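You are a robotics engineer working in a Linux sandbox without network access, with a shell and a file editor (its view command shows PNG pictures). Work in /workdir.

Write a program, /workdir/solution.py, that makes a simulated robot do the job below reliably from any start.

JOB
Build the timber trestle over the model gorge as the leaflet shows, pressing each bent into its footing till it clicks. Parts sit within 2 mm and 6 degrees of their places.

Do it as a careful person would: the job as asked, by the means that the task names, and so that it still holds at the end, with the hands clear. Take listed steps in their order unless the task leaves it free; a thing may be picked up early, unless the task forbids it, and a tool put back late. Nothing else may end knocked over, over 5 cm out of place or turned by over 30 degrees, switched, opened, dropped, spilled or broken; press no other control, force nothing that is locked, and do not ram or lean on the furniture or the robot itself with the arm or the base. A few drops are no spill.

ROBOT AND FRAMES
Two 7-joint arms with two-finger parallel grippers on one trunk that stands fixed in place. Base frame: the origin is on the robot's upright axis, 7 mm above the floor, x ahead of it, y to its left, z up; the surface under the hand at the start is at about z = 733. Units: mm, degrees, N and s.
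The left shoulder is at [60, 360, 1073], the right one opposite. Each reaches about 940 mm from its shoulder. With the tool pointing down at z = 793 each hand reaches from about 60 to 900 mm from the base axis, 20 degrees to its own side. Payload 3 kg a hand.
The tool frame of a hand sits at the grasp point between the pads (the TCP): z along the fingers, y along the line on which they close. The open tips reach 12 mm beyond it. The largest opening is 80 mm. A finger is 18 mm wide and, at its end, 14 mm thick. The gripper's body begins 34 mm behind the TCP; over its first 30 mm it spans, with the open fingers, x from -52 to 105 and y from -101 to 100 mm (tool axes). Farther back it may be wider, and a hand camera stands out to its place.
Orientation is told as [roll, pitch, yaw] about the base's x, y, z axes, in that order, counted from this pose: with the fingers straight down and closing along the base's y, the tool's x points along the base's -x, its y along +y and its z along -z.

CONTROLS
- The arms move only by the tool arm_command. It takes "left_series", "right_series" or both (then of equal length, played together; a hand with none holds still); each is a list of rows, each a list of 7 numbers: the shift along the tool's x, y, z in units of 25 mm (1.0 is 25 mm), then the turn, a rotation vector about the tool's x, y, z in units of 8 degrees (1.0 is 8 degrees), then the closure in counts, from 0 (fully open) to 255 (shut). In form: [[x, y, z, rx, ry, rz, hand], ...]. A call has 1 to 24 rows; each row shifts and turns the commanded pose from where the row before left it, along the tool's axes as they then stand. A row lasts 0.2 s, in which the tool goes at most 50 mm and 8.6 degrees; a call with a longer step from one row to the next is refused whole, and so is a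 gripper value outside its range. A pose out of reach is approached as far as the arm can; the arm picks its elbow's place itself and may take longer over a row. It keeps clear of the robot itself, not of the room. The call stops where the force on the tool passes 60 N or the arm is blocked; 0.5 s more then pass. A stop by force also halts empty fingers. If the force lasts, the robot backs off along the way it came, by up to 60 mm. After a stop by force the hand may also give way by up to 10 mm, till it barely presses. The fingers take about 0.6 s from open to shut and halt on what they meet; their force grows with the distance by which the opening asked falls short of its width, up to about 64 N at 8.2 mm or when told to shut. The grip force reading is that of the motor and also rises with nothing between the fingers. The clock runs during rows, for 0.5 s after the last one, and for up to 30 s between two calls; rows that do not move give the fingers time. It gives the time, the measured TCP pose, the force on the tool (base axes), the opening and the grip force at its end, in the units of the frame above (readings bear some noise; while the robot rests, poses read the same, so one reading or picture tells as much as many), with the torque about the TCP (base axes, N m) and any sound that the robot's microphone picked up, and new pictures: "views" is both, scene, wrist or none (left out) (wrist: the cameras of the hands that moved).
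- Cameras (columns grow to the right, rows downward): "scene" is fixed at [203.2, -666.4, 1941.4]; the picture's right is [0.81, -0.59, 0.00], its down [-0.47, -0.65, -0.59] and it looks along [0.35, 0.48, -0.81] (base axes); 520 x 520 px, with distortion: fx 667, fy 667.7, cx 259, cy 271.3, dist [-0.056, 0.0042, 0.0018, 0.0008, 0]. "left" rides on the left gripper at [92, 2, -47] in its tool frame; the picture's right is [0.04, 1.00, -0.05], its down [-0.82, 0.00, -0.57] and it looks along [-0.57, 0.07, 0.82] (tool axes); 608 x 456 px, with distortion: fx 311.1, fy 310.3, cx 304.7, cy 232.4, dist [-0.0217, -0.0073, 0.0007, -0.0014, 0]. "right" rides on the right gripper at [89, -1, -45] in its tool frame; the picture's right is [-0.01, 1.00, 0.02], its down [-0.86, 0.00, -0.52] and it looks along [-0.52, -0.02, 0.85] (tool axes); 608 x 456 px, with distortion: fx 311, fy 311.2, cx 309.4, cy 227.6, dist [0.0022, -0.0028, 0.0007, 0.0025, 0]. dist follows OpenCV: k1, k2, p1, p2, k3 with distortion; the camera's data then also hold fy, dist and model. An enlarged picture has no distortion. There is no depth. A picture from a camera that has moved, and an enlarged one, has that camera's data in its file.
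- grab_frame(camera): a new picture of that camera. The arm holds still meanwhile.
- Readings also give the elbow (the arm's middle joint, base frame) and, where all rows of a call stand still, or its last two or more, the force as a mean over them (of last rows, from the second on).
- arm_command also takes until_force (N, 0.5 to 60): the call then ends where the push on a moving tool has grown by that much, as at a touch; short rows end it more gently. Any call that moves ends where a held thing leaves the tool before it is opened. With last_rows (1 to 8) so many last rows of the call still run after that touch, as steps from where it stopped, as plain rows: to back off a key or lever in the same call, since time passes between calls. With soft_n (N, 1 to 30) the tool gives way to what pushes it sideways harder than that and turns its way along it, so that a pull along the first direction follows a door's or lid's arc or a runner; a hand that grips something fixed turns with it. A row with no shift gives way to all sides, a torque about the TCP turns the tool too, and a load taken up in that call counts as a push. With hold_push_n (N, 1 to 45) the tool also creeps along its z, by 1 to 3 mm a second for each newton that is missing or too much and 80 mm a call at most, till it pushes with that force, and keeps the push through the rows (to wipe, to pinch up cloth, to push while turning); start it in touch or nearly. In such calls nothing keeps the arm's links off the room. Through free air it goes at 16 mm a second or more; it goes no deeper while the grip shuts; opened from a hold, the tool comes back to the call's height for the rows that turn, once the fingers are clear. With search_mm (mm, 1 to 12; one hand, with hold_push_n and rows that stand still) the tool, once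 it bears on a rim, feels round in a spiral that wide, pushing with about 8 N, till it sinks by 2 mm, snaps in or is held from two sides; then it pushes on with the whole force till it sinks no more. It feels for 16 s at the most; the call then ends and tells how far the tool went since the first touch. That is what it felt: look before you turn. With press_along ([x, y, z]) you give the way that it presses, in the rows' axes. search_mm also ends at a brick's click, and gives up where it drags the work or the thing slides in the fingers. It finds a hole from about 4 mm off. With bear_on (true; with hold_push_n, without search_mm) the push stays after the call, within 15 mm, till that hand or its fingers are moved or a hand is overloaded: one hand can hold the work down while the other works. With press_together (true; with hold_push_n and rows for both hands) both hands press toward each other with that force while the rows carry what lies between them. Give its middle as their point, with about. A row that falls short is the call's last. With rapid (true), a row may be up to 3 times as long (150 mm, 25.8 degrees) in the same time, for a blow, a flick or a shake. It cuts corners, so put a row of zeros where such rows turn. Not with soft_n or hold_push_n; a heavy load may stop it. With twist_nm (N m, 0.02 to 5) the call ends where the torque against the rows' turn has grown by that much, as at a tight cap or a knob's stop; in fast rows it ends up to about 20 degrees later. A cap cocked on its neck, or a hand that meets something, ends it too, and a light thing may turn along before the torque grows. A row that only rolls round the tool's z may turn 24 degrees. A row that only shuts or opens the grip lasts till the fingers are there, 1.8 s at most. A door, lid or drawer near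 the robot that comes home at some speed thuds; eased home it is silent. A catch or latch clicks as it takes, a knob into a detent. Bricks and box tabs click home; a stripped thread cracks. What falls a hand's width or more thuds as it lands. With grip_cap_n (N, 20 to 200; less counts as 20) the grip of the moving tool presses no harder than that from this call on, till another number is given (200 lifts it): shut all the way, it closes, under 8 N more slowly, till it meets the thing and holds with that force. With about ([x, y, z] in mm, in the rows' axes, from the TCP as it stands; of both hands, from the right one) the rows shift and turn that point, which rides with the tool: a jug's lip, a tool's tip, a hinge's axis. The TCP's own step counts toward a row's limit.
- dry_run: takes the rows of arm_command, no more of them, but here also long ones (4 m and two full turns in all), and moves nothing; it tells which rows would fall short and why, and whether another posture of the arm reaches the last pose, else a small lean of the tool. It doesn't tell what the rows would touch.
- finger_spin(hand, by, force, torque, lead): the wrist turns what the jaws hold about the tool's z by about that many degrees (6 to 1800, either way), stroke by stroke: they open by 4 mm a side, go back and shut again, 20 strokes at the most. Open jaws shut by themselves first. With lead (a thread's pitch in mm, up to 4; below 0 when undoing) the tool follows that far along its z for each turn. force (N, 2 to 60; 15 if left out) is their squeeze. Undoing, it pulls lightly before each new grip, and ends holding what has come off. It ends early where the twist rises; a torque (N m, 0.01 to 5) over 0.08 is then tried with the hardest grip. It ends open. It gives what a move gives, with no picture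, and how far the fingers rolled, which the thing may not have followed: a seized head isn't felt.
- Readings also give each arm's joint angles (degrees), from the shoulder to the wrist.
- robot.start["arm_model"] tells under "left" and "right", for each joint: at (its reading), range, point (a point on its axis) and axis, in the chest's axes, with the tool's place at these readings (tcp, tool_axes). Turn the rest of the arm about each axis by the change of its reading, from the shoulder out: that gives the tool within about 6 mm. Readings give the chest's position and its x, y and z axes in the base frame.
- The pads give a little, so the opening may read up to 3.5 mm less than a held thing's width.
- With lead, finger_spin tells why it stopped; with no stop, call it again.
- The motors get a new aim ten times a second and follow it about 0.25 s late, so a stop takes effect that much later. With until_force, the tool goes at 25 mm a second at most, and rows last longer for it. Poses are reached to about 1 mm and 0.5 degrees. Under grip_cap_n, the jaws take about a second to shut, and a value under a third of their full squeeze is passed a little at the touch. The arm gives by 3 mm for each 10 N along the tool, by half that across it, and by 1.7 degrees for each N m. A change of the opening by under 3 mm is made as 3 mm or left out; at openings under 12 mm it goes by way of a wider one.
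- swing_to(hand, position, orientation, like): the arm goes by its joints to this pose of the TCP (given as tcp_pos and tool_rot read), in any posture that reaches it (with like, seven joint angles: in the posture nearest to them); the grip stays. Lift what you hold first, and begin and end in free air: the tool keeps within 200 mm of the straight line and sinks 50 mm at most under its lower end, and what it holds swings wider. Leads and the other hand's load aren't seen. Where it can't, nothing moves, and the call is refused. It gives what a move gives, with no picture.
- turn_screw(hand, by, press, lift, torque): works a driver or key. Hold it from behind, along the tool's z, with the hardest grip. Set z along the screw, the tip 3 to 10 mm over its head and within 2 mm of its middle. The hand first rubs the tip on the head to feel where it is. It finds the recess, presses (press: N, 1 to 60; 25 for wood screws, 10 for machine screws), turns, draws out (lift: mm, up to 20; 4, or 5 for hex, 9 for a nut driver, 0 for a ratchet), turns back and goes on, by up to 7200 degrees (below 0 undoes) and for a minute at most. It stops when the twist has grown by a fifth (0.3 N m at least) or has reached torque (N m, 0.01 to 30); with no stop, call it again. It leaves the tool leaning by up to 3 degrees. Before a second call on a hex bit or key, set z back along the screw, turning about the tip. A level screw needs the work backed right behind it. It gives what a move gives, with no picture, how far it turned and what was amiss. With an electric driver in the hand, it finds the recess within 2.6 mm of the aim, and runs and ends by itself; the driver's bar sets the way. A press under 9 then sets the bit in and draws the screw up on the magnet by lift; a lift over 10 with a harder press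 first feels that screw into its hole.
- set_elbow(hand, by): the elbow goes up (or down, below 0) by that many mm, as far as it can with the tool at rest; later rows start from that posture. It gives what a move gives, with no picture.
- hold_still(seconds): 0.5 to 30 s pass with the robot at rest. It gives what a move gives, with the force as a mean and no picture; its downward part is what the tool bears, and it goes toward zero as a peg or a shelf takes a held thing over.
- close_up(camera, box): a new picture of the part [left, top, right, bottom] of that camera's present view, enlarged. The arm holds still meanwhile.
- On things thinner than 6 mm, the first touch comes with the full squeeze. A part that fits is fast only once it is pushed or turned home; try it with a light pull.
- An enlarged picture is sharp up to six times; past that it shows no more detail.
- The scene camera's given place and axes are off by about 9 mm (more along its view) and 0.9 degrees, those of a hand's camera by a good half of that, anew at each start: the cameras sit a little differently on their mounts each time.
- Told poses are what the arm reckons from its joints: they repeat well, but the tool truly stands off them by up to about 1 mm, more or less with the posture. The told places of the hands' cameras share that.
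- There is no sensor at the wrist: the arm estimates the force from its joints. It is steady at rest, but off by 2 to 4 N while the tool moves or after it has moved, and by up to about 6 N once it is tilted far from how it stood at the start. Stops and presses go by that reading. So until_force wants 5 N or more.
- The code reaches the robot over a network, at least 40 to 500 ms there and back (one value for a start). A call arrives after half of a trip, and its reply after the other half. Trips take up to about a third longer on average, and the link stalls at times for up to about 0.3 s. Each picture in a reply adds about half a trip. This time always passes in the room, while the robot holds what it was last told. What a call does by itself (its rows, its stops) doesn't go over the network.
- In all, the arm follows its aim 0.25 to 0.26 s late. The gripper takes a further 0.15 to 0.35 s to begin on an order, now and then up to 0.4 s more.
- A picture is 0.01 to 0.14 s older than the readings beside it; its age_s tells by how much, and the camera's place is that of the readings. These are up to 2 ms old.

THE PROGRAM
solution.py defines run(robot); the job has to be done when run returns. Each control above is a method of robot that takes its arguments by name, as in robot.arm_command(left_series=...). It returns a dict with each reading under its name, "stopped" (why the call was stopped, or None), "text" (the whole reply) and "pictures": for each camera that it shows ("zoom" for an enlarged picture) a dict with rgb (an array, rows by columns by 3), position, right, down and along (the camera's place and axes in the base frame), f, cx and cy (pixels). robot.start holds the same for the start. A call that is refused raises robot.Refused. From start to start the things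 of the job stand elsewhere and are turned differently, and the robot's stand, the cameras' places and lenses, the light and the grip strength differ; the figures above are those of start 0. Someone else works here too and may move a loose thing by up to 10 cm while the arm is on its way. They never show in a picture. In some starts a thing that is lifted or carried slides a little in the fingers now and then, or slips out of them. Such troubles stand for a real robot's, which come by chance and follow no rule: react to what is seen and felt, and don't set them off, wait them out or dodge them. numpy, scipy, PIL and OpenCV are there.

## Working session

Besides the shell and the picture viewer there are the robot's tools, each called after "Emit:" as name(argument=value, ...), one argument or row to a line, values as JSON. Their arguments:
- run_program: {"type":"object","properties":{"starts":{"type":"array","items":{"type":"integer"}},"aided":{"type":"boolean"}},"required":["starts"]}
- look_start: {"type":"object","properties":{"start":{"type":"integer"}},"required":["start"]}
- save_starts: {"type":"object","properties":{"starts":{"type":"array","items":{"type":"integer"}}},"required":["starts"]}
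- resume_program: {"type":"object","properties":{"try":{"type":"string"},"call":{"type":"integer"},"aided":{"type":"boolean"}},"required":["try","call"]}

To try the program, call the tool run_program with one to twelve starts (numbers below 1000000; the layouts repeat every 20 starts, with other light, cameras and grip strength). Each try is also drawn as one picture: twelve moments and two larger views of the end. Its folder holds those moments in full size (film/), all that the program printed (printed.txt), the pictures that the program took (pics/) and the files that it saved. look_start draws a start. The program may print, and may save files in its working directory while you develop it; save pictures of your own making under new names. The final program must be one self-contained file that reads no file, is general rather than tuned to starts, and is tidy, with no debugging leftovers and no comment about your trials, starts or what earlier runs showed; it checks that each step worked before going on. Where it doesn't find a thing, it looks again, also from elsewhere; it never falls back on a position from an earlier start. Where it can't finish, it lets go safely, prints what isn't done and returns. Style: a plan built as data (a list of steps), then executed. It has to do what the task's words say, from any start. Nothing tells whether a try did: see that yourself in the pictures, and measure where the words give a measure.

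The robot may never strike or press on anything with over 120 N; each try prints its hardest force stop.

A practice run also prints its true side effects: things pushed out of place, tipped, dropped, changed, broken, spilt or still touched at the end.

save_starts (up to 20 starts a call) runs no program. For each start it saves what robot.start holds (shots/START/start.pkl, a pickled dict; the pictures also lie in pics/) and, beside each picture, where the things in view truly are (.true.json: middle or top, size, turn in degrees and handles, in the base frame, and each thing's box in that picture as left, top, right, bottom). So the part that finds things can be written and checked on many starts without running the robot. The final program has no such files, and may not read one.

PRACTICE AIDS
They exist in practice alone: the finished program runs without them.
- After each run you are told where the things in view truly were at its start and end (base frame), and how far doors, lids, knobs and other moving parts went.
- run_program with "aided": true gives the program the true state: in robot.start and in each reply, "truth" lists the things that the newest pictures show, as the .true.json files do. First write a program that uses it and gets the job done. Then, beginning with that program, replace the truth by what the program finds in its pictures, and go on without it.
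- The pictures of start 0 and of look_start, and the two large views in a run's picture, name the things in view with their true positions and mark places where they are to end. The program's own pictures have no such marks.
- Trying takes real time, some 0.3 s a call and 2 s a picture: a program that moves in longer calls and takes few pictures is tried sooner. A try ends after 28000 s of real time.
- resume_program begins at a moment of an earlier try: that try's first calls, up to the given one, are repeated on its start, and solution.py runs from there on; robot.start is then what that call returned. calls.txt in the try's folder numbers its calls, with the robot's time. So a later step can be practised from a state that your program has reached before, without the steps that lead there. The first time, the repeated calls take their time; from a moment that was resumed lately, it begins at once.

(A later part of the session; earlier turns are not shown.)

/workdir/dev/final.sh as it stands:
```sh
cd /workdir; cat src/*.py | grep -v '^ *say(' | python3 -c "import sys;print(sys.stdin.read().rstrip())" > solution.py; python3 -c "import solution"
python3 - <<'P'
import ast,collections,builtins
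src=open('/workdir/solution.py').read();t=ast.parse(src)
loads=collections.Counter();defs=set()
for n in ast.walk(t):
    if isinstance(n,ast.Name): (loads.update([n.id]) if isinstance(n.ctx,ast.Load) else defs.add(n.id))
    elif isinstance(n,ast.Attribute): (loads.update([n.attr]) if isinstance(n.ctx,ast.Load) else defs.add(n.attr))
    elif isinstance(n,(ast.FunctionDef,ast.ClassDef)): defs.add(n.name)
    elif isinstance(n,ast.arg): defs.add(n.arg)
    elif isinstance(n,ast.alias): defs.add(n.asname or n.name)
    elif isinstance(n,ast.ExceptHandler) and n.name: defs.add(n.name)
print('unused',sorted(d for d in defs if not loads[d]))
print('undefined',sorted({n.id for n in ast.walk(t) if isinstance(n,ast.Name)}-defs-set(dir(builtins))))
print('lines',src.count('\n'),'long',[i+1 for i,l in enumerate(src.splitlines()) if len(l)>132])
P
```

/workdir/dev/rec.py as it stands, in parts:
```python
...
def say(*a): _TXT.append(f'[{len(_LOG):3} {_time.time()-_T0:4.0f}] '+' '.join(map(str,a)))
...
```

```bash
cd /workdir && tail -c 200 src/30_vision.py | cat -A | tail -4; head -3 src/40_arm.py; ls -d */ ; ls -d tries/051* 2>/dev/null | head -3; cat dev/lg.sh; d=$(ls -d */051_start124); grep -n "593.5 162.6" $d/printed.txt | cut -c1-200
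```

```text
scores.reshape(-1, brood).argmax(1) + brood * np.arange(len(poses))$
            poses, scores = trials[pick], scores[pick]$
        return list(poses[self.distinct(poses, scores, 1.5 * slack, count)])$
# ---------------------------------------------------------------- the arms

DOWN = pose(turn=np.diag([-1.0, 1.0, -1.0]))
dev/
pics/
runs/
shots/
src/
start0/
#!/bin/sh
# lg.sh RUNDIR_OR_START FROM TO : compact log between picture numbers
d=$(ls -d /workdir/runs/*_start$1 2>/dev/null | tail -1); [ -z "$d" ] && d=$1
grep -v -e 'dry run' -e settle -e align -e '  press' $d/log.txt | sed 's/  */ /g; s/\[ /[/g; s/ \]/]/g' | awk -v a=${2:-0} -v b=${3:-9999} '{n=substr($1,2)+0; if(n>=a&&n<=b)print}' | cut -c1-${4:-220}
```

```bash
cd /workdir && printf '\n\n' >> src/30_vision.py && sh dev/final.sh; d=runs/051_start124; n=$(grep -n "593.5 162.6" $d/log.txt | head -1 | cut -d: -f1); sed -n "$((n-8)),$((n+14))p" $d/log.txt | sed 's/  */ /g' | cut -c1-260
```

```text
unused ['_', '__str__', 'run']
undefined []
lines 2135 long []
[ 69 728] STEP press the medium bent on the left
[ 69 731] settle [-0.46 -0.01 -0.31] 0.35
[ 69 734] press [ 0.24 -0.61 -0.71] [ 1.7 -0.1 1.4]
[ 69 735] press [-0.06 0.39 -0.51] [ 1.4 -1. 5.3]
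[ 69 737] press [-0.26 0.19 -0.61] [ 1.1 -0.1 11.6]
[ 69 739] press [ 0.14 -0.41 -1.71] [-0.5 1.5 17.4]
[ 69 741] STEP fit the short bent on the right
[ 69 744] GRASP short bent right 2 from [600. 161. 773.] 0 [-0. 0. -4.] [-0. -0. -4.] 8 12 to [ 655. -171. 797.] 0
[ 69 747] ** MOVE right None [593.5 162.6 838.3] [600.4 160.9 840.21] [-0.48 0.03 -4. ] [-1.1 0.6 0.2] 80.0 [27.5, 55.4, 24.7, 72.4, -24.3, 57.9, 59.1] []
[ 70 748] pregrasp 50 [-0.17 0.51 0.04 0.48 0.06 -0.17] 0.86
[ 70 749] ** MOVE right None [593.2 162.9 810.3] [600.24 161.27 812.25] [-0.01 0.09 -4.16] [-2. 1.2 0.3] 19.5 [27.9, 57.9, 23.9, 72.2, -24.7, 55.1, 59.3] []
[ 70 749] settle [-7.04 1.63 -1.95] 0.88
[ 70 750] settle [ 0.06 -0.37 -0.15] 0.36
[ 70 753] closed [ 0.17 0.42 -0.45] 6.4 7.7 [-0.5 -1. 2.1]
[ 70 761] watcher [-230.33 185.6 289.77] [-27.14 -12.91 -46.01]
[ 72 767] align [-0.24 -0.24 0.14 -0.05 -0.02 0.05] 0.65 1061
[ 72 767] align [0.1 0.14 0.39 0.13 0.03 0.16] 0.66 1943
[ 72 768] slid 13 0.57
[ 72 770] in hand [-0.31 -0.74 -1.46] [0.08 0.52 0.16] [0.52 0.64] [391, 330] off [-0.64 -0.67 16.47] [-0.1 0.78 -0.43]
[ 72 774] settle [-0.19 0.01 -0.35] 0.33
[ 74 776] align [-0.16 -0.35 0.04 -0.05 -0.03 0.05] 0.62 1032
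[ 74 776] align [ 0.66 -0.01 0.29 0.11 -0.04 -0.01] 0.57 1773
[ 74 780] in hand [0.96 0.23 0.9 ] [ 0.28 -1.22 0.06] [0.5 0.65] [396, 335] off [-0.39 0.31 4.81] [-0.1 -1.03 0.01]
```

Emit:
run_program(
  starts=[130,131,132,133,134,135,136,137,138,139],
  aided=false,
)

```text
start 130: the program ran to its end; ended at 1424 s after 772 calls; force stops 0; side effects: none; picture: runs/052_start130/film.png
truly, at the start (base frame, mm): stone abutment middle [867.0, -449.0, 745.0], turned -61.0 degrees; fire barrel platform middle [552.0, -285.0, 745.0], turned -160.0 degrees; stone abutment middle [808.0, -292.0, 758.0], turned 74.0 degrees; fire barrel platform middle [581.0, -225.0, 745.0], turned -37.0 degrees; stringer span middle [633.0, -344.0, 755.0], turned -92.0 degrees; stringer span middle [691.0, -346.0, 755.0], turned -92.0 degrees; stringer span middle [748.0, -348.0, 755.0], turned -92.0 degrees; bridge track middle [668.0, -104.0, 762.0], turned -92.0 degrees; short trestle bent middle [670.0, 198.0, 770.0], turned 86.0 degrees; medium trestle bent middle [790.0, 108.0, 780.0], turned 91.0 degrees; tall trestle bent middle [676.0, 89.0, 787.0], turned 88.0 degrees; medium trestle bent middle [792.0, 174.0, 780.0], turned 88.0 degrees; short trestle bent middle [673.0, 120.0, 770.0], turned 87.0 degrees; model gorge middle [751.0, -106.0, 784.0], turned -92.0 degrees; trestle board middle [729.0, -105.0, 747.0], turned -92.0 degrees
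truly, at the end (base frame, mm): stone abutment middle [755.0, 31.0, 824.0], turned -92.0 degrees; fire barrel platform middle [724.0, -56.0, 842.0], turned 179.0 degrees; stone abutment middle [746.0, -243.0, 824.0], turned 88.0 degrees; fire barrel platform middle [778.0, -156.0, 842.0], turned 178.0 degrees; stringer span middle [754.0, -7.0, 838.0], turned -91.0 degrees; stringer span middle [751.0, -106.0, 838.0], turned -92.0 degrees; bridge track middle [751.0, -105.0, 846.0], turned -92.0 degrees; short trestle bent middle [748.0, -204.0, 815.0], turned 88.0 degrees; medium trestle bent middle [752.0, -56.0, 805.0], turned 88.0 degrees; tall trestle bent middle [751.0, -106.0, 799.0], turned 88.0 degrees; medium trestle bent middle [749.0, -155.0, 805.0], turned 88.0 degrees; short trestle bent middle [754.0, -7.0, 815.0], turned 88.0 degrees
Setback (clear the track in the middle): stopped in row 14 (right hand): the held thing left the tool; the commanded pose is now the measured one.
Setback (fit the medium bent on the right): stopped in row 4 (left hand): the held thing left the tool; the commanded pose is now the measured one.
The trestle is built.

start 131: the program ran to its end; ended at 1296 s after 750 calls; force stops 0; side effects: none; picture: runs/052_start131/film.png
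truly, at the start (base frame, mm): stone abutment middle [797.0, -279.0, 766.0], turned -103.0 degrees; fire barrel platform middle [566.0, 73.0, 767.0], turned 115.0 degrees; stone abutment middle [828.0, -140.0, 766.0], turned 16.0 degrees; fire barrel platform middle [545.0, -213.0, 753.0], turned -127.0 degrees; stringer span middle [633.0, -235.0, 763.0], turned -84.0 degrees; stringer span middle [689.0, -229.0, 763.0], turned -84.0 degrees; stringer span middle [746.0, -222.0, 763.0], turned -84.0 degrees; bridge track middle [633.0, 7.0, 769.0], turned -84.0 degrees; short trestle bent middle [596.0, 266.0, 777.0], turned 105.0 degrees; medium trestle bent middle [713.0, 267.0, 787.0], turned 110.0 degrees; tall trestle bent middle [604.0, 178.0, 794.0], turned 87.0 degrees; medium trestle bent middle [703.0, 311.0, 787.0], turned 111.0 degrees; short trestle bent middle [596.0, 220.0, 777.0], turned 93.0 degrees; model gorge middle [715.0, 16.0, 792.0], turned -84.0 degrees; trestle board middle [694.0, 13.0, 754.0], turned -84.0 degrees
truly, at the end (base frame, mm): stone abutment middle [700.0, 151.0, 831.0], turned -84.0 degrees; fire barrel platform middle [750.0, -30.0, 849.0], turned 96.0 degrees; stone abutment middle [731.0, -119.0, 831.0], turned 97.0 degrees; fire barrel platform middle [682.0, 61.0, 849.0], turned -84.0 degrees; stringer span middle [705.0, 113.0, 845.0], turned -84.0 degrees; stringer span middle [716.0, 16.0, 845.0], turned -84.0 degrees; stringer span middle [727.0, -82.0, 845.0], turned -84.0 degrees; bridge track middle [716.0, 15.0, 852.0], turned -84.0 degrees; short trestle bent middle [705.0, 113.0, 822.0], turned 96.0 degrees; medium trestle bent middle [721.0, -33.0, 813.0], turned 96.0 degrees; tall trestle bent middle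 [716.0, 16.0, 806.0], turned 96.0 degrees; medium trestle bent middle [710.0, 65.0, 813.0], turned 97.0 degrees; short trestle bent middle [727.0, -81.0, 822.0], turned 96.0 degrees
The trestle is built.

start 132: the program ran to its end; ended at 2913 s after 1138 calls; force stops 0; side effects: none; picture: runs/052_start132/film.png
truly, at the start (base frame, mm): stone abutment middle [809.0, 71.0, 756.0], turned -105.0 degrees; fire barrel platform middle [687.0, 297.0, 756.0], turned -56.0 degrees; stone abutment middle [806.0, -124.0, 756.0], turned 73.0 degrees; fire barrel platform middle [566.0, -73.0, 743.0], turned -81.0 degrees; stringer span middle [636.0, -126.0, 753.0], turned -87.0 degrees; stringer span middle [690.0, -123.0, 753.0], turned -87.0 degrees; stringer span middle [743.0, -120.0, 753.0], turned -87.0 degrees; bridge track middle [649.0, 103.0, 759.0], turned -87.0 degrees; short trestle bent middle [616.0, 355.0, 766.0], turned 85.0 degrees; medium trestle bent middle [749.0, 345.0, 776.0], turned 87.0 degrees; tall trestle bent middle [640.0, 285.0, 782.0], turned 93.0 degrees; medium trestle bent middle [720.0, 387.0, 776.0], turned 112.0 degrees; short trestle bent middle [638.0, 327.0, 766.0], turned 93.0 degrees; model gorge middle [727.0, 108.0, 780.0], turned -87.0 degrees; instant glue bottle middle [734.0, 533.0, 793.0], turned 112.0 degrees; trestle board middle [706.0, 107.0, 745.0], turned -87.0 degrees
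truly, at the end (base frame, mm): 
Setback (clear the abutment on the right): it is no longer where it was.
Setback (fit the track in the middle): stopped in row 7 (left hand): the held thing left the tool; the commanded pose is now the measured one.
Setback (fit the track in the middle): it did not come up with the fingers.
Setback (fit the track in the middle): it cannot be made out in the fingers.
Setback (fit the track in the middle): it cannot be made out in the fingers.
Setback (fit the track in the middle): it cannot be made out in the fingers.
Setback (fit the track in the middle): it cannot be made out in the fingers.
Setback (fit the track in the middle): it cannot be made out in the fingers.
Setback (fit the track in the middle): it cannot be made out in the fingers.
Setback (fit the track in the middle): it cannot be made out in the fingers.
Setback (fit the track in the middle): it cannot be made out in the fingers.
Setback (fit the track in the middle): it cannot be made out in the fingers.
Setback (fit the track in the middle): it cannot be made out in the fingers.
Setback (fit the track in the middle): it is no longer where it was.
Setback (fit the track in the middle): it cannot be made out in the fingers.
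Stopped: it was not possible to fit the track in the middle. Not done: fit the track in the middle; check the track in the middle; fit the platform on the left; check the platform on the left; check the track in the middle; fit the platform on the right; check the platform on the right; check the track in the middle; check the platform on the left.

start 133: the program ran to its end; ended at 1240 s after 685 calls; force stops 0; side effects: none; picture: runs/052_start133/film.png
truly, at the start (base frame, mm): stone abutment middle [817.0, -231.0, 764.0], turned 122.0 degrees; fire barrel platform middle [671.0, 214.0, 765.0], turned -176.0 degrees; stone abutment middle [767.0, -426.0, 751.0], turned -107.0 degrees; fire barrel platform middle [535.0, 179.0, 751.0], turned -68.0 degrees; stringer span middle [614.0, -323.0, 761.0], turned -88.0 degrees; stringer span middle [670.0, -321.0, 761.0], turned -88.0 degrees; stringer span middle [725.0, -318.0, 761.0], turned -88.0 degrees; bridge track middle [632.0, -86.0, 767.0], turned -88.0 degrees; short trestle bent middle [598.0, 199.0, 775.0], turned 106.0 degrees; medium trestle bent middle [735.0, 144.0, 785.0], turned 92.0 degrees; tall trestle bent middle [626.0, 101.0, 792.0], turned 92.0 degrees; medium trestle bent middle [740.0, 214.0, 785.0], turned 92.0 degrees; short trestle bent middle [615.0, 128.0, 775.0], turned 104.0 degrees; model gorge middle [712.0, -83.0, 789.0], turned -88.0 degrees; trestle board middle [691.0, -84.0, 753.0], turned -88.0 degrees
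truly, at the end (base frame, mm): stone abutment middle [718.0, -217.0, 828.0], turned 91.0 degrees; fire barrel platform middle [742.0, -130.0, 845.0], turned -177.0 degrees; stone abutment middle [707.0, 51.0, 828.0], turned -88.0 degrees; fire barrel platform middle [683.0, -36.0, 845.0], turned -87.0 degrees; stringer span middle [709.0, 13.0, 842.0], turned -88.0 degrees; stringer span middle [713.0, -83.0, 842.0], turned -88.0 degrees; stringer span middle [717.0, -179.0, 842.0], turned -88.0 degrees; bridge track middle [713.0, -84.0, 849.0], turned -88.0 degrees; short trestle bent middle [709.0, 13.0, 820.0], turned 92.0 degrees; medium trestle bent middle [710.0, -35.0, 810.0], turned 92.0 degrees; tall trestle bent middle [712.0, -83.0, 803.0], turned 92.0 degrees; medium trestle bent middle [714.0, -131.0, 810.0], turned 92.0 degrees; short trestle bent middle [716.0, -179.0, 820.0], turned 92.0 degrees
The trestle is built.

start 134: the program ran to its end; ended at 1803 s after 922 calls; force stops 0; side effects: none; picture: runs/052_start134/film.png
truly, at the start (base frame, mm): stone abutment middle [773.0, -322.0, 747.0], turned 85.0 degrees; fire barrel platform middle [537.0, -203.0, 748.0], turned -17.0 degrees; stone abutment middle [854.0, -75.0, 755.0], turned 75.0 degrees; fire barrel platform middle [576.0, 29.0, 746.0], turned -109.0 degrees; stringer span middle [638.0, -224.0, 758.0], turned -89.0 degrees; stringer span middle [692.0, -223.0, 758.0], turned -89.0 degrees; stringer span middle [746.0, -222.0, 758.0], turned -89.0 degrees; bridge track middle [660.0, 5.0, 764.0], turned -89.0 degrees; short trestle bent middle [651.0, 284.0, 771.0], turned 97.0 degrees; medium trestle bent middle [770.0, 239.0, 781.0], turned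 96.0 degrees; tall trestle bent middle [645.0, 201.0, 787.0], turned 94.0 degrees; medium trestle bent middle [764.0, 273.0, 781.0], turned 91.0 degrees; short trestle bent middle [657.0, 229.0, 771.0], turned 91.0 degrees; model gorge middle [738.0, 7.0, 785.0], turned -89.0 degrees; trestle board middle [717.0, 6.0, 749.0], turned -89.0 degrees
truly, at the end (base frame, mm): stone abutment middle [736.0, 137.0, 822.0], turned 91.0 degrees; fire barrel platform middle [710.0, 53.0, 839.0], turned 1.0 degrees; stone abutment middle [741.0, -123.0, 822.0], turned 91.0 degrees; fire barrel platform middle [766.0, -39.0, 839.0], turned 91.0 degrees; stringer span middle [737.0, 100.0, 836.0], turned -89.0 degrees; stringer span middle [738.0, 7.0, 836.0], turned -89.0 degrees; stringer span middle [740.0, -86.0, 836.0], turned -89.0 degrees; bridge track middle [739.0, 7.0, 843.0], turned -89.0 degrees; short trestle bent middle [737.0, 100.0, 814.0], turned 92.0 degrees; medium trestle bent middle [737.0, 54.0, 805.0], turned 91.0 degrees; tall trestle bent middle [738.0, 7.0, 798.0], turned 91.0 degrees; medium trestle bent middle [739.0, -40.0, 805.0], turned 91.0 degrees; short trestle bent middle [740.0, -86.0, 814.0], turned 91.0 degrees
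Setback (fit the platform on the right): it is no longer where it was.
Setback (fit the platform on the right): stopped in row 4 (right hand): the held thing left the tool; the commanded pose is now the measured one.
The trestle is built.

start 135: the program ran to its end; ended at 1334 s after 760 calls; force stops 0; side effects: none; picture: runs/052_start135/film.png
truly, at the start (base frame, mm): stone abutment middle [868.0, -329.0, 747.0], turned 133.0 degrees; fire barrel platform middle [553.0, 237.0, 747.0], turned 0.0 degrees; stone abutment middle [821.0, -385.0, 760.0], turned -133.0 degrees; fire barrel platform middle [530.0, 19.0, 747.0], turned 140.0 degrees; stringer span middle [611.0, -337.0, 757.0], turned -88.0 degrees; stringer span middle [667.0, -335.0, 757.0], turned -88.0 degrees; stringer span middle [723.0, -333.0, 757.0], turned -88.0 degrees; bridge track middle [629.0, -99.0, 763.0], turned -88.0 degrees; short trestle bent middle [628.0, 199.0, 771.0], turned 84.0 degrees; medium trestle bent middle [735.0, 148.0, 781.0], turned 85.0 degrees; tall trestle bent middle [624.0, 90.0, 788.0], turned 92.0 degrees; medium trestle bent middle [732.0, 181.0, 781.0], turned 93.0 degrees; short trestle bent middle [623.0, 133.0, 771.0], turned 92.0 degrees; model gorge middle [711.0, -96.0, 785.0], turned -88.0 degrees; trestle board middle [689.0, -97.0, 749.0], turned -88.0 degrees
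truly, at the end (base frame, mm): stone abutment middle [706.0, 38.0, 824.0], turned 92.0 degrees; fire barrel platform middle [681.0, -49.0, 842.0], turned 2.0 degrees; stone abutment middle [716.0, -231.0, 824.0], turned -88.0 degrees; fire barrel platform middle [741.0, -144.0, 842.0], turned 92.0 degrees; stringer span middle [711.0, -96.0, 838.0], turned -88.0 degrees; stringer span middle [708.0, 0.0, 838.0], turned -88.0 degrees; bridge track middle [711.0, -96.0, 845.0], turned -88.0 degrees; short trestle bent middle [708.0, 0.0, 816.0], turned 92.0 degrees; medium trestle bent middle [713.0, -145.0, 806.0], turned 92.0 degrees; tall trestle bent middle [711.0, -96.0, 799.0], turned 92.0 degrees; medium trestle bent middle [709.0, -48.0, 806.0], turned 92.0 degrees; short trestle bent middle [715.0, -193.0, 816.0], turned 92.0 degrees
Setback (fit the stringer on the left): it is no longer where it was.
The trestle is built.

start 136: the program ran to its end; ended at 1398 s after 805 calls; force stops 0; side effects: none; picture: runs/052_start136/film.png
truly, at the start (base frame, mm): stone abutment middle [845.0, -53.0, 767.0], turned 28.0 degrees; fire barrel platform middle [560.0, -223.0, 754.0], turned -127.0 degrees; stone abutment middle [877.0, -423.0, 753.0], turned 174.0 degrees; fire barrel platform middle [524.0, -258.0, 754.0], turned -81.0 degrees; stringer span middle [617.0, -362.0, 764.0], turned -95.0 degrees; stringer span middle [674.0, -367.0, 764.0], turned -95.0 degrees; stringer span middle [731.0, -371.0, 764.0], turned -95.0 degrees; bridge track middle [665.0, -122.0, 771.0], turned -95.0 degrees; short trestle bent middle [695.0, 147.0, 779.0], turned 87.0 degrees; medium trestle bent middle [801.0, 83.0, 789.0],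 turned 85.0 degrees; tall trestle bent middle [690.0, 85.0, 796.0], turned 86.0 degrees; medium trestle bent middle [794.0, 130.0, 789.0], turned 86.0 degrees; short trestle bent middle [687.0, 115.0, 779.0], turned 85.0 degrees; rail cleaner bottle middle [481.0, -553.0, 820.0], turned -88.0 degrees; model gorge middle [748.0, -129.0, 793.0], turned -95.0 degrees; trestle board middle [726.0, -127.0, 755.0], turned -95.0 degrees
truly, at the end (base frame, mm): stone abutment middle [736.0, -266.0, 833.0], turned 85.0 degrees; fire barrel platform middle [772.0, -180.0, 851.0], turned -95.0 degrees; stone abutment middle [760.0, 9.0, 833.0], turned -95.0 degrees; fire barrel platform middle [723.0, -77.0, 851.0], turned -95.0 degrees; stringer span middle [756.0, -29.0, 848.0], turned -95.0 degrees; stringer span middle [748.0, -128.0, 848.0], turned -95.0 degrees; stringer span middle [739.0, -227.0, 848.0], turned -95.0 degrees; bridge track middle [748.0, -128.0, 855.0], turned -95.0 degrees; short trestle bent middle [756.0, -30.0, 824.0], turned 85.0 degrees; medium trestle bent middle [752.0, -79.0, 815.0], turned 85.0 degrees; tall trestle bent middle [748.0, -128.0, 808.0], turned 85.0 degrees; medium trestle bent middle [744.0, -178.0, 815.0], turned 85.0 degrees; short trestle bent middle [739.0, -227.0, 824.0], turned 85.0 degrees; rail cleaner bottle middle [481.0, -553.0, 820.0], turned -88.0 degrees
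Setback (fit the stringer on the right): it is no longer where it was.
The trestle is built.

start 137: the program ran to its end; ended at 1372 s after 788 calls; force stops 0; side effects: none; picture: runs/052_start137/film.png
truly, at the start (base frame, mm): stone abutment middle [792.0, -287.0, 755.0], turned -9.0 degrees; fire barrel platform middle [541.0, 278.0, 755.0], turned 165.0 degrees; stone abutment middle [785.0, -413.0, 755.0], turned 93.0 degrees; fire barrel platform middle [465.0, -257.0, 755.0], turned 115.0 degrees; stringer span middle [564.0, -295.0, 765.0], turned -92.0 degrees; stringer span middle [620.0, -297.0, 765.0], turned -92.0 degrees; stringer span middle [676.0, -299.0, 765.0], turned -92.0 degrees; bridge track middle [601.0, -59.0, 771.0], turned -92.0 degrees; short trestle bent middle [612.0, 235.0, 779.0], turned 90.0 degrees; medium trestle bent middle [725.0, 179.0, 789.0], turned 88.0 degrees; tall trestle bent middle [626.0, 106.0, 796.0], turned 84.0 degrees; medium trestle bent middle [710.0, 236.0, 789.0], turned 81.0 degrees; short trestle bent middle [605.0, 190.0, 779.0], turned 84.0 degrees; rail cleaner bottle middle [540.0, -490.0, 822.0], turned -117.0 degrees; model gorge middle [682.0, -63.0, 793.0], turned -92.0 degrees; trestle board middle [661.0, -62.0, 757.0], turned -92.0 degrees
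truly, at the end (base frame, mm): stone abutment middle [688.0, 72.0, 832.0], turned 87.0 degrees; fire barrel platform middle [656.0, -13.0, 850.0], turned 178.0 degrees; stone abutment middle [677.0, -197.0, 832.0], turned 87.0 degrees; fire barrel platform middle [708.0, -112.0, 850.0], turned 178.0 degrees; stringer span middle [686.0, 34.0, 846.0], turned -92.0 degrees; stringer span middle [682.0, -62.0, 846.0], turned -92.0 degrees; stringer span middle [678.0, -159.0, 846.0], turned -92.0 degrees; bridge track middle [682.0, -62.0, 853.0], turned -92.0 degrees; short trestle bent middle [686.0, 34.0, 824.0], turned 88.0 degrees; medium trestle bent middle [684.0, -14.0, 814.0], turned 88.0 degrees; tall trestle bent middle [682.0, -63.0, 807.0], turned 88.0 degrees; medium trestle bent middle [680.0, -111.0, 814.0], turned 88.0 degrees; short trestle bent middle [678.0, -159.0, 824.0], turned 88.0 degrees; rail cleaner bottle middle [540.0, -490.0, 822.0], turned -117.0 degrees
Setback (fit the platform on the left): it has slid too far in the fingers.
Setback (fit the platform on the left): stopped in row 10 (left hand): the held thing left the tool; the commanded pose is now the measured one.
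The trestle is built.

start 138: the program ran to its end; ended at 1260 s after 714 calls; force stops 0; side effects: none; picture: runs/052_start138/film.png
truly, at the start (base frame, mm): stone abutment middle [815.0, -334.0, 756.0], turned -35.0 degrees; fire barrel platform middle [608.0, 284.0, 744.0], turned 94.0 degrees; stone abutment middle [908.0, -326.0, 743.0], turned 152.0 degrees; fire barrel platform middle [505.0, -24.0, 744.0], turned 11.0 degrees; stringer span middle [643.0, -307.0, 753.0], turned -88.0 degrees; stringer span middle [697.0, -305.0, 753.0], turned -88.0 degrees; stringer span middle [750.0, -303.0, 753.0], turned -88.0 degrees; bridge track middle [661.0, -79.0, 759.0], turned -88.0 degrees; short trestle bent middle [629.0, 199.0, 767.0], turned 96.0 degrees; medium trestle bent middle [761.0, 142.0, 776.0], turned 92.0 degrees; tall trestle bent middle [657.0, 116.0, 782.0], turned 97.0 degrees; medium trestle bent middle [772.0, 172.0, 776.0], turned 78.0 degrees; short trestle bent middle [647.0, 165.0, 767.0], turned 109.0 degrees; model gorge middle [738.0, -77.0, 780.0], turned -88.0 degrees; trestle board middle [718.0, -77.0, 745.0], turned -88.0 degrees; rail cleaner bottle middle [766.0, -485.0, 811.0], turned -165.0 degrees
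truly, at the end (base frame, mm): stone abutment middle [734.0, 51.0, 817.0], turned 92.0 degrees; fire barrel platform middle [767.0, -123.0, 834.0], turned -88.0 degrees; stone abutment middle [743.0, -205.0, 817.0], turned 92.0 degrees; fire barrel platform middle [710.0, -32.0, 834.0], turned 3.0 degrees; stringer span middle [735.0, 16.0, 831.0], turned -88.0 degrees; stringer span middle [738.0, -77.0, 831.0], turned -88.0 degrees; stringer span middle [742.0, -169.0, 831.0], turned -88.0 degrees; bridge track middle [738.0, -77.0, 838.0], turned -88.0 degrees; short trestle bent middle [735.0, 15.0, 809.0], turned 92.0 degrees; medium trestle bent middle [740.0, -123.0, 800.0], turned 92.0 degrees; tall trestle bent middle [739.0, -77.0, 794.0], turned 92.0 degrees; medium trestle bent middle [737.0, -31.0, 800.0], turned 92.0 degrees; short trestle bent middle [742.0, -169.0, 809.0], turned 92.0 degrees
The trestle is built.

start 139: the program ran to its end; ended at 1159 s after 682 calls; force stops 0; side effects: none; picture: runs/052_start139/film.png
truly, at the start (base frame, mm): stone abutment middle [701.0, -363.0, 747.0], turned 152.0 degrees; fire barrel platform middle [504.0, 66.0, 748.0], turned -145.0 degrees; stone abutment middle [808.0, -266.0, 747.0], turned -138.0 degrees; fire barrel platform middle [474.0, -81.0, 748.0], turned 22.0 degrees; stringer span middle [575.0, -244.0, 757.0], turned -92.0 degrees; stringer span middle [629.0, -246.0, 757.0], turned -92.0 degrees; stringer span middle [683.0, -247.0, 757.0], turned -92.0 degrees; bridge track middle [608.0, -17.0, 763.0], turned -92.0 degrees; short trestle bent middle [625.0, 263.0, 771.0], turned 84.0 degrees; medium trestle bent middle [714.0, 220.0, 780.0], turned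 86.0 degrees; tall trestle bent middle [596.0, 148.0, 787.0], turned 82.0 degrees; medium trestle bent middle [719.0, 265.0, 780.0], turned 101.0 degrees; short trestle bent middle [603.0, 225.0, 771.0], turned 91.0 degrees; contact cleaner can middle [484.0, 388.0, 804.0], turned 4.0 degrees; model gorge middle [686.0, -20.0, 784.0], turned -92.0 degrees; trestle board middle [666.0, -19.0, 749.0], turned -92.0 degrees
truly, at the end (base frame, mm): stone abutment middle [682.0, -149.0, 821.0], turned 88.0 degrees; fire barrel platform middle [712.0, -68.0, 839.0], turned 178.0 degrees; stone abutment middle [690.0, 109.0, 821.0], turned -93.0 degrees; fire barrel platform middle [660.0, 27.0, 839.0], turned -2.0 degrees; stringer span middle [689.0, 73.0, 835.0], turned -92.0 degrees; stringer span middle [686.0, -20.0, 835.0], turned -92.0 degrees; stringer span middle [683.0, -113.0, 835.0], turned -92.0 degrees; bridge track middle [686.0, -20.0, 842.0], turned -92.0 degrees; short trestle bent middle [688.0, 73.0, 814.0], turned 88.0 degrees; medium trestle bent middle [684.0, -67.0, 804.0], turned 88.0 degrees; tall trestle bent middle [686.0, -20.0, 798.0], turned 88.0 degrees; medium trestle bent middle [687.0, 26.0, 804.0], turned 88.0 degrees; short trestle bent middle [683.0, -113.0, 814.0], turned 88.0 degrees; contact cleaner can middle [484.0, 388.0, 804.0], turned 4.0 degrees
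The trestle is built.
```

View /workdir/runs/052_start132/film.png

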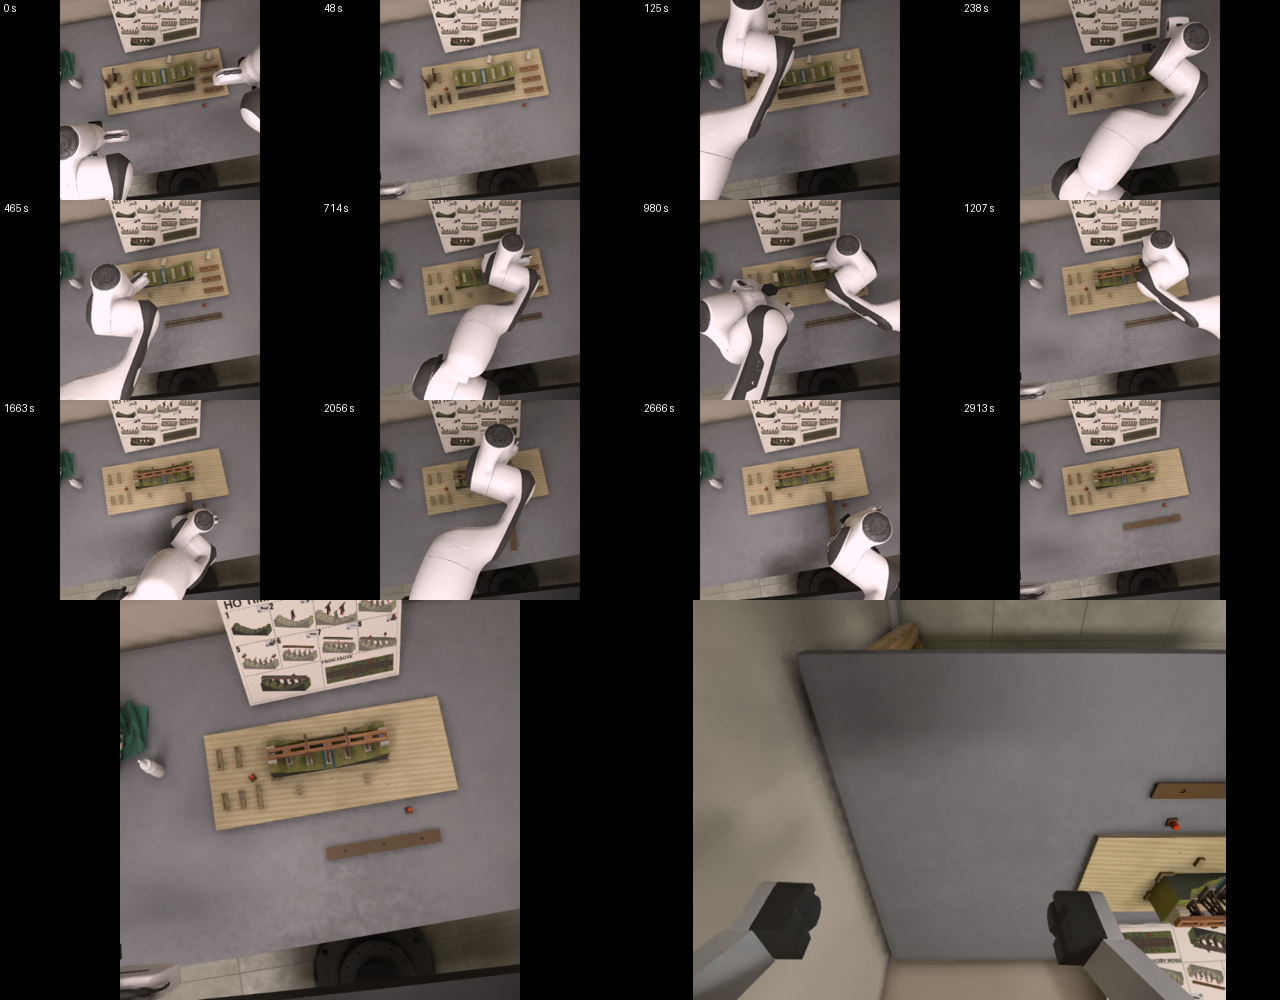

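View /workdir/runs/052_start130/film.png

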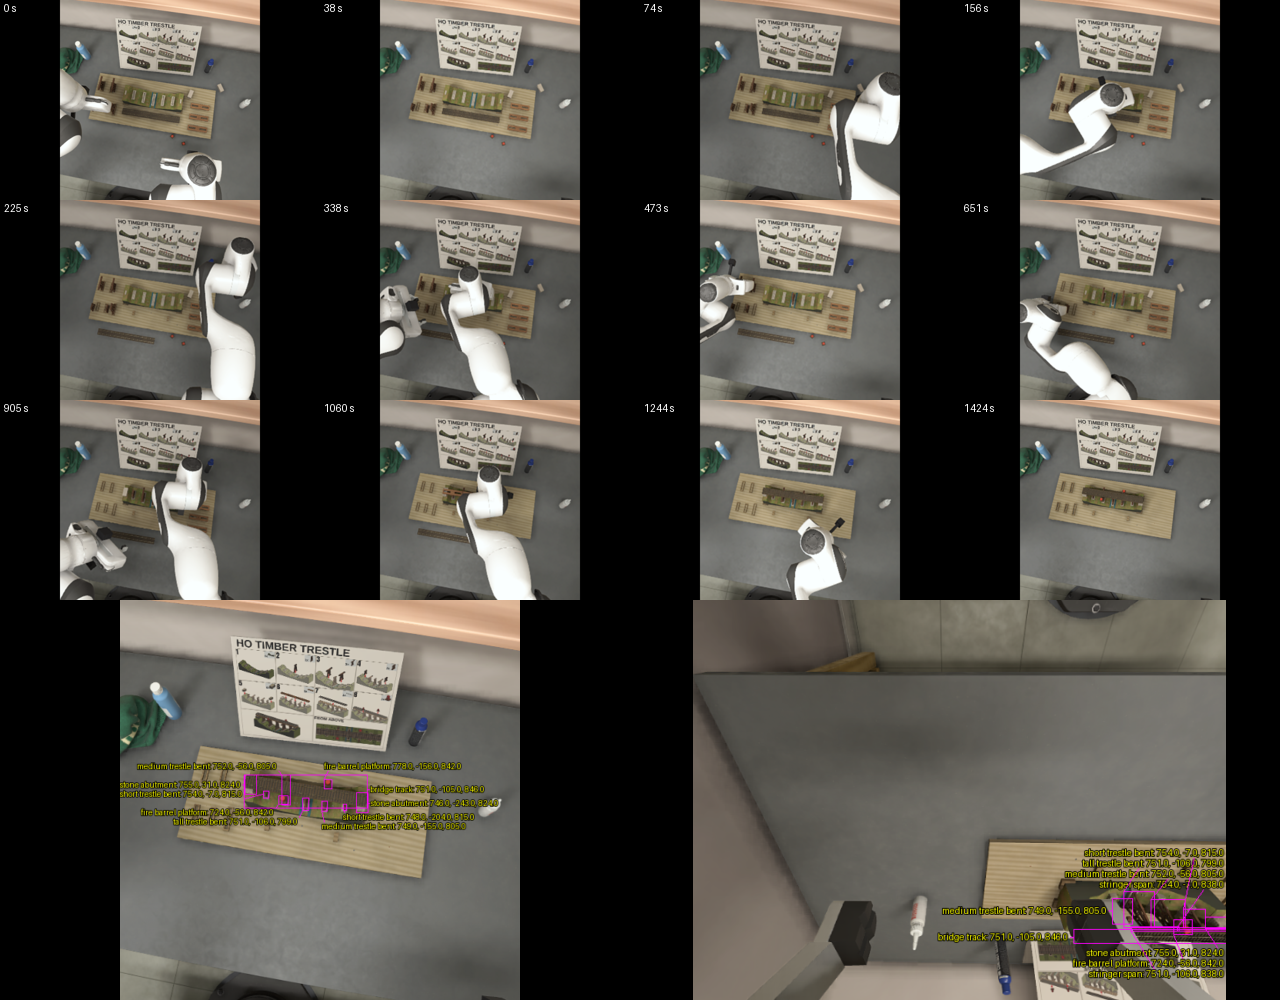

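View /workdir/runs/052_start135/film.png

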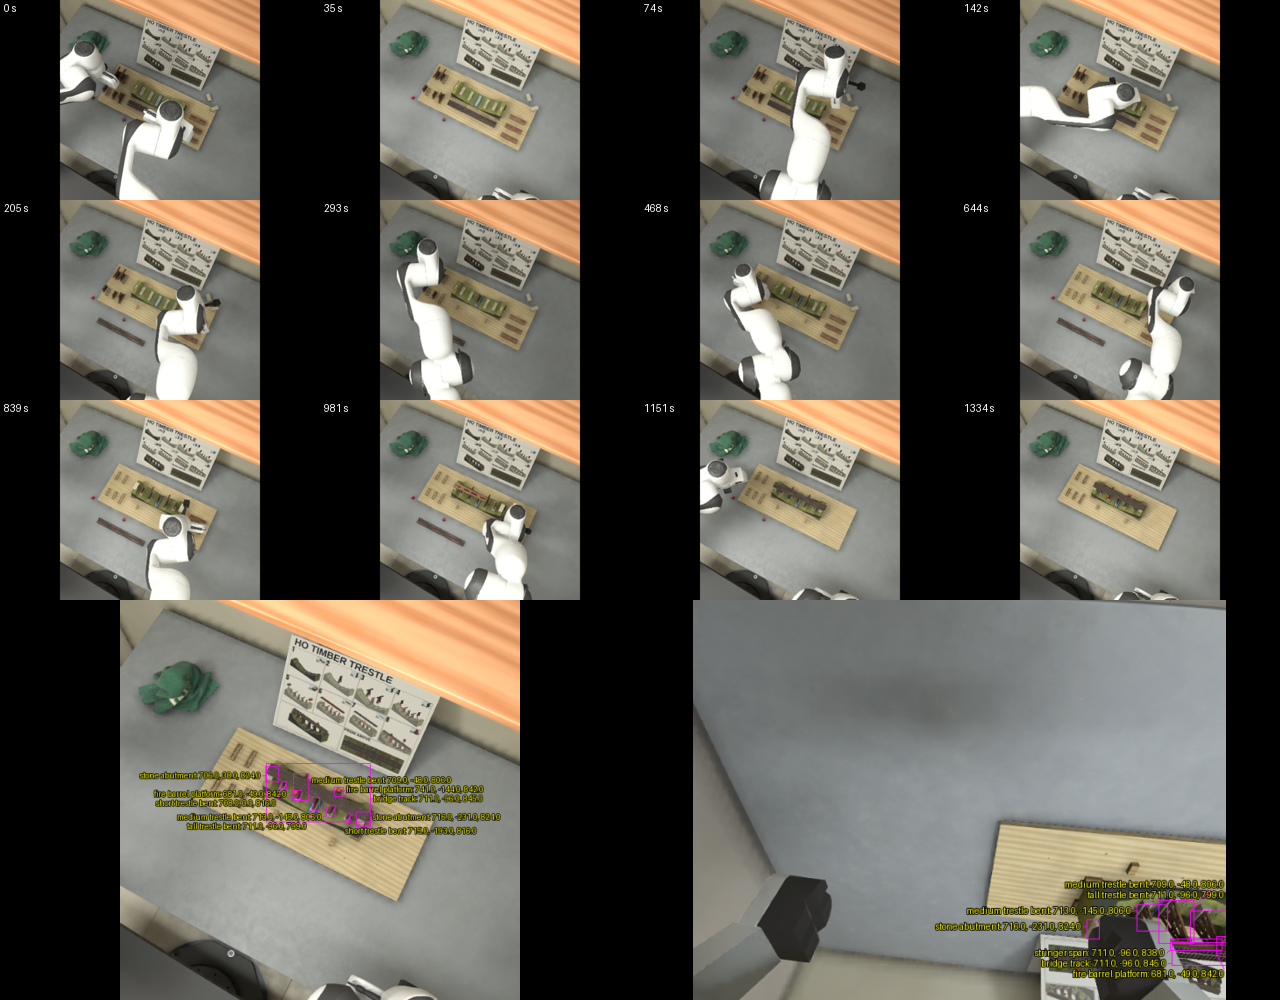

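```bash
cd /workdir && cp solution.py dev/solution_052.py; ls runs/052_start132 runs/052_start132/film; ls runs/052_start132/pics | wc -l; grep -n "close_up" runs/052_start132/calls.txt | wc -l; sed -n '1,5p' runs/052_start132/calls.txt | cut -c1-200
```

```text
runs/052_start132:
calls.txt
film
film.png
pics
printed.txt
solution.py

runs/052_start132/film:
00_0s.png
01_48s.png
02_125s.png
03_238s.png
04_465s.png
05_714s.png
06_980s.png
07_1207s.png
08_1663s.png
09_2056s.png
10_2666s.png
11_2913s.png
574
284
1 0.3 s dry_run
2 3.7 s arm_command
3 5.5 s swing_to
4 6.1 s dry_run
5 10.3 s arm_command
```

```bash
cd /workdir
cp -r src dev/src_052; cat dev/rs.py; cat dev/mk.sh; ls dev; grep -c "say(" src/*.py
```

```text
# ---- resume harness: RS=(run dir, picture number whose site is restored, text of first step, number of steps, hook)
def _resume(robot):
    d,n,first,count,hook=RS
    L=_pk.load(open(f'/workdir/runs/{d}/log.pkl','rb'));V=L['views']
    st=dict(robot.hold_still(seconds=.5));st['chest position']=[0,0,1073];st['arm_model']={k:dict(point=[[60,360*s,0]]) for k,s in (('left',1),('right',-1))}
    st['pictures']={k:robot.grab_frame(camera=k)['pictures'][k] for k in ('left','right')}
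    robot.start=st
    b=Builder(robot)
    for a in b.arms:
        e=[e for e in V[:n] if e['arm']==a.name][-1];a.correction,a.grey=e['correction'],e['grey'];a.set_opening(a.opening)
    b.busy={a for a in b.arms if gap(a.at,a.park)[0]>20}
    at,s,leaf,parts=V[n-1]['site'];S=b.site=Site(at,s);S.leaflet=Shape(leaf,drawn=0);S.ground=S.lay_ground()
    S.parts=[Part(S.kinds[k],T,Fit(np.zeros(6),[.8],[500]),built=bu) for k,T,bu in parts]
    S.clutter=Relief(np.kron(L['clutter'].astype(np.float32),np.ones((3,3)))[:1100,:1500])
    plan=b.plan=make_plan([(-29,50),(29,-50)]);k=[str(p) for p in plan].index(first)
    try:
        if hook: hook(b)
        for step in plan[k:k+count]: b.execute(step)
        print('done')
    except (Setback,Failure) as f: print('FAILED',f)
    finally: b.withdraw()
_run=_resume
cd /workdir; cat src/*.py dev/rec.py > solution.py; python3 -c "import solution"
al.py
al2.py
b1.py
b2.py
b3.py
cal40.pkl
cal41.pkl
cal42.pkl
cal43.pkl
cal44.pkl
cal45.pkl
cal46.pkl
cal47.pkl
cal48.pkl
cal49.pkl
cal50.pkl
cal51.pkl
cal52.pkl
cal53.pkl
cal54.pkl
cal55.pkl
cal56.pkl
cal57.pkl
cal58.pkl
cal59.pkl
cn.sh
data.py
e1.py
e2.py
e3.py
e4.py
e5.py
e6.py
final.sh
lay.py
lg.sh
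mg.py
mk.sh
mp.py
nf.py
ov.py
p0.py
p1.py
p2.py
p3.py
p4.py
p5.py
rec.py
rs.py
site40.pkl
site41.pkl
site42.pkl
site43.pkl
site44.pkl
site45.pkl
site46.pkl
site47.pkl
site48.pkl
site49.pkl
site50.pkl
site51.pkl
site52.pkl
site53.pkl
site54.pkl
site55.pkl
site56.pkl
site57.pkl
site58.pkl
site59.pkl
sl.py
solution_052.py
src_018
src_019
src_022
src_029
src_045
src_050
src_051
src_052
sub.py
t1.py
t10.py
t11.py
t12.py
t13.py
t14.py
t15.py
t16.py
t17.py
t18.py
t19.py
t2.py
t20.py
t21.py
t22.py
t23.py
t24.py
t25.py
t3.py
t30.py
t31.py
t32.py
t33.py
t34.py
t35.py
t36.py
t37.py
t4.py
t5.py
t50.py
t51.py
t6.py
t7.py
t8.py
t9.py
tools.py
tr.py
ts.py
ts2.py
ts3.py
xlib.py
src/10_geom.py:0
src/20_kit.py:0
src/30_vision.py:0
src/40_arm.py:2
src/50_site.py:0
src/60_grasp.py:0
src/70_survey.py:4
src/80_build.py:15
```

```bash
cd /workdir && ls runs/052_start132/pics | sed -n '1,6p'; cat dev/cn.sh; awk '$2>1180 && $2<1420' runs/052_start132/calls.txt | tr '\n' ';' | sed 's/ s / /g; s/arm_command/A/g; s/dry_run/d/g; s/close_up/PIC/g'; echo; grep -l "left the tool" runs/*/printed.txt | wc -l; ls -d runs/*_start* | wc -l; grep -h "left the tool" runs/*/printed.txt | sed 's/).*//; s/ on the.*//; s/ in the.*//' | sort | uniq -c | sort -rn | head -20
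```

```text
000_left.json
000_left.png
000_right.json
000_right.png
000_scene.json
000_scene.png
# cn.sh RUNDIR pic_from pic_to : call numbers
awk -v a=$2 -v b=$3 '/close_up/{n++} n>=a && n<=b {printf "%s %s%s; ", $1, substr($4,1,3), ($4=="close_up"? n : "")}' /workdir/runs/$1/calls.txt; echo
513 1182.3 A;514 1183.0 d;515 1183.5 d;516 1189.2 A;517 1189.8 PIC;518 1193.1 A;519 1195.5 A;520 1198.5 A;521 1200.6 A;522 1202.6 A;523 1203.2 d;524 1207.5 A;525 1208.2 d;526 1213.1 A;527 1213.6 PIC;528 1214.4 PIC;529 1217.8 A;530 1220.2 A;531 1220.8 PIC;532 1221.5 PIC;533 1225.6 A;534 1226.1 PIC;535 1226.9 PIC;536 1230.0 A;537 1231.8 A;538 1234.1 A;539 1236.2 A;540 1238.5 A;541 1239.1 PIC;542 1239.9 PIC;543 1242.0 d;544 1247.4 A;545 1250.0 swing_to;546 1250.6 d;547 1255.8 A;548 1257.5 A;549 1258.3 d;550 1258.8 d;551 1263.7 A;552 1264.2 PIC;553 1265.1 PIC;554 1267.0 d;555 1270.6 A;556 1271.2 d;557 1274.2 A;558 1275.9 A;559 1276.6 d;560 1280.9 A;561 1281.5 PIC;562 1282.3 PIC;563 1284.4 d;564 1289.4 A;565 1292.4 swing_to;566 1293.0 d;567 1297.9 A;568 1298.4 PIC;569 1299.3 d;570 1304.1 A;571 1304.6 PIC;572 1305.5 d;573 1309.9 A;574 1310.4 PIC;575 1314.5 d;576 1320.1 A;577 1320.7 d;578 1321.2 d;579 1327.0 A;580 1327.6 PIC;581 1330.8 A;582 1333.6 A;583 1335.7 A;584 1337.6 A;585 1338.1 d;586 1340.5 A;587 1342.1 A;588 1342.9 d;589 1348.7 A;590 1349.3 PIC;591 1350.2 d;592 1355.0 A;593 1355.6 PIC;594 1358.3 d;595 1363.1 A;596 1363.7 PIC;597 1364.5 d;598 1369.6 A;599 1370.2 PIC;600 1371.0 d;601 1375.9 A;602 1376.4 PIC;603 1380.3 d;604 1385.3 A;605 1385.8 PIC;606 1386.7 d;607 1392.6 A;608 1396.0 A;609 1396.6 PIC;610 1397.4 d;611 1401.8 A;612 1402.4 PIC;613 1417.8 d;614 1418.4 d;
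13
159
      5 Setback (fit the track
      4 Setback (fit the platform
      3 Setback (clear the track
      2 Setback (fit the medium bent
      1 Setback (clear the abutment
      1 <run_path>.Setback: stopped in row 4 (right hand
```

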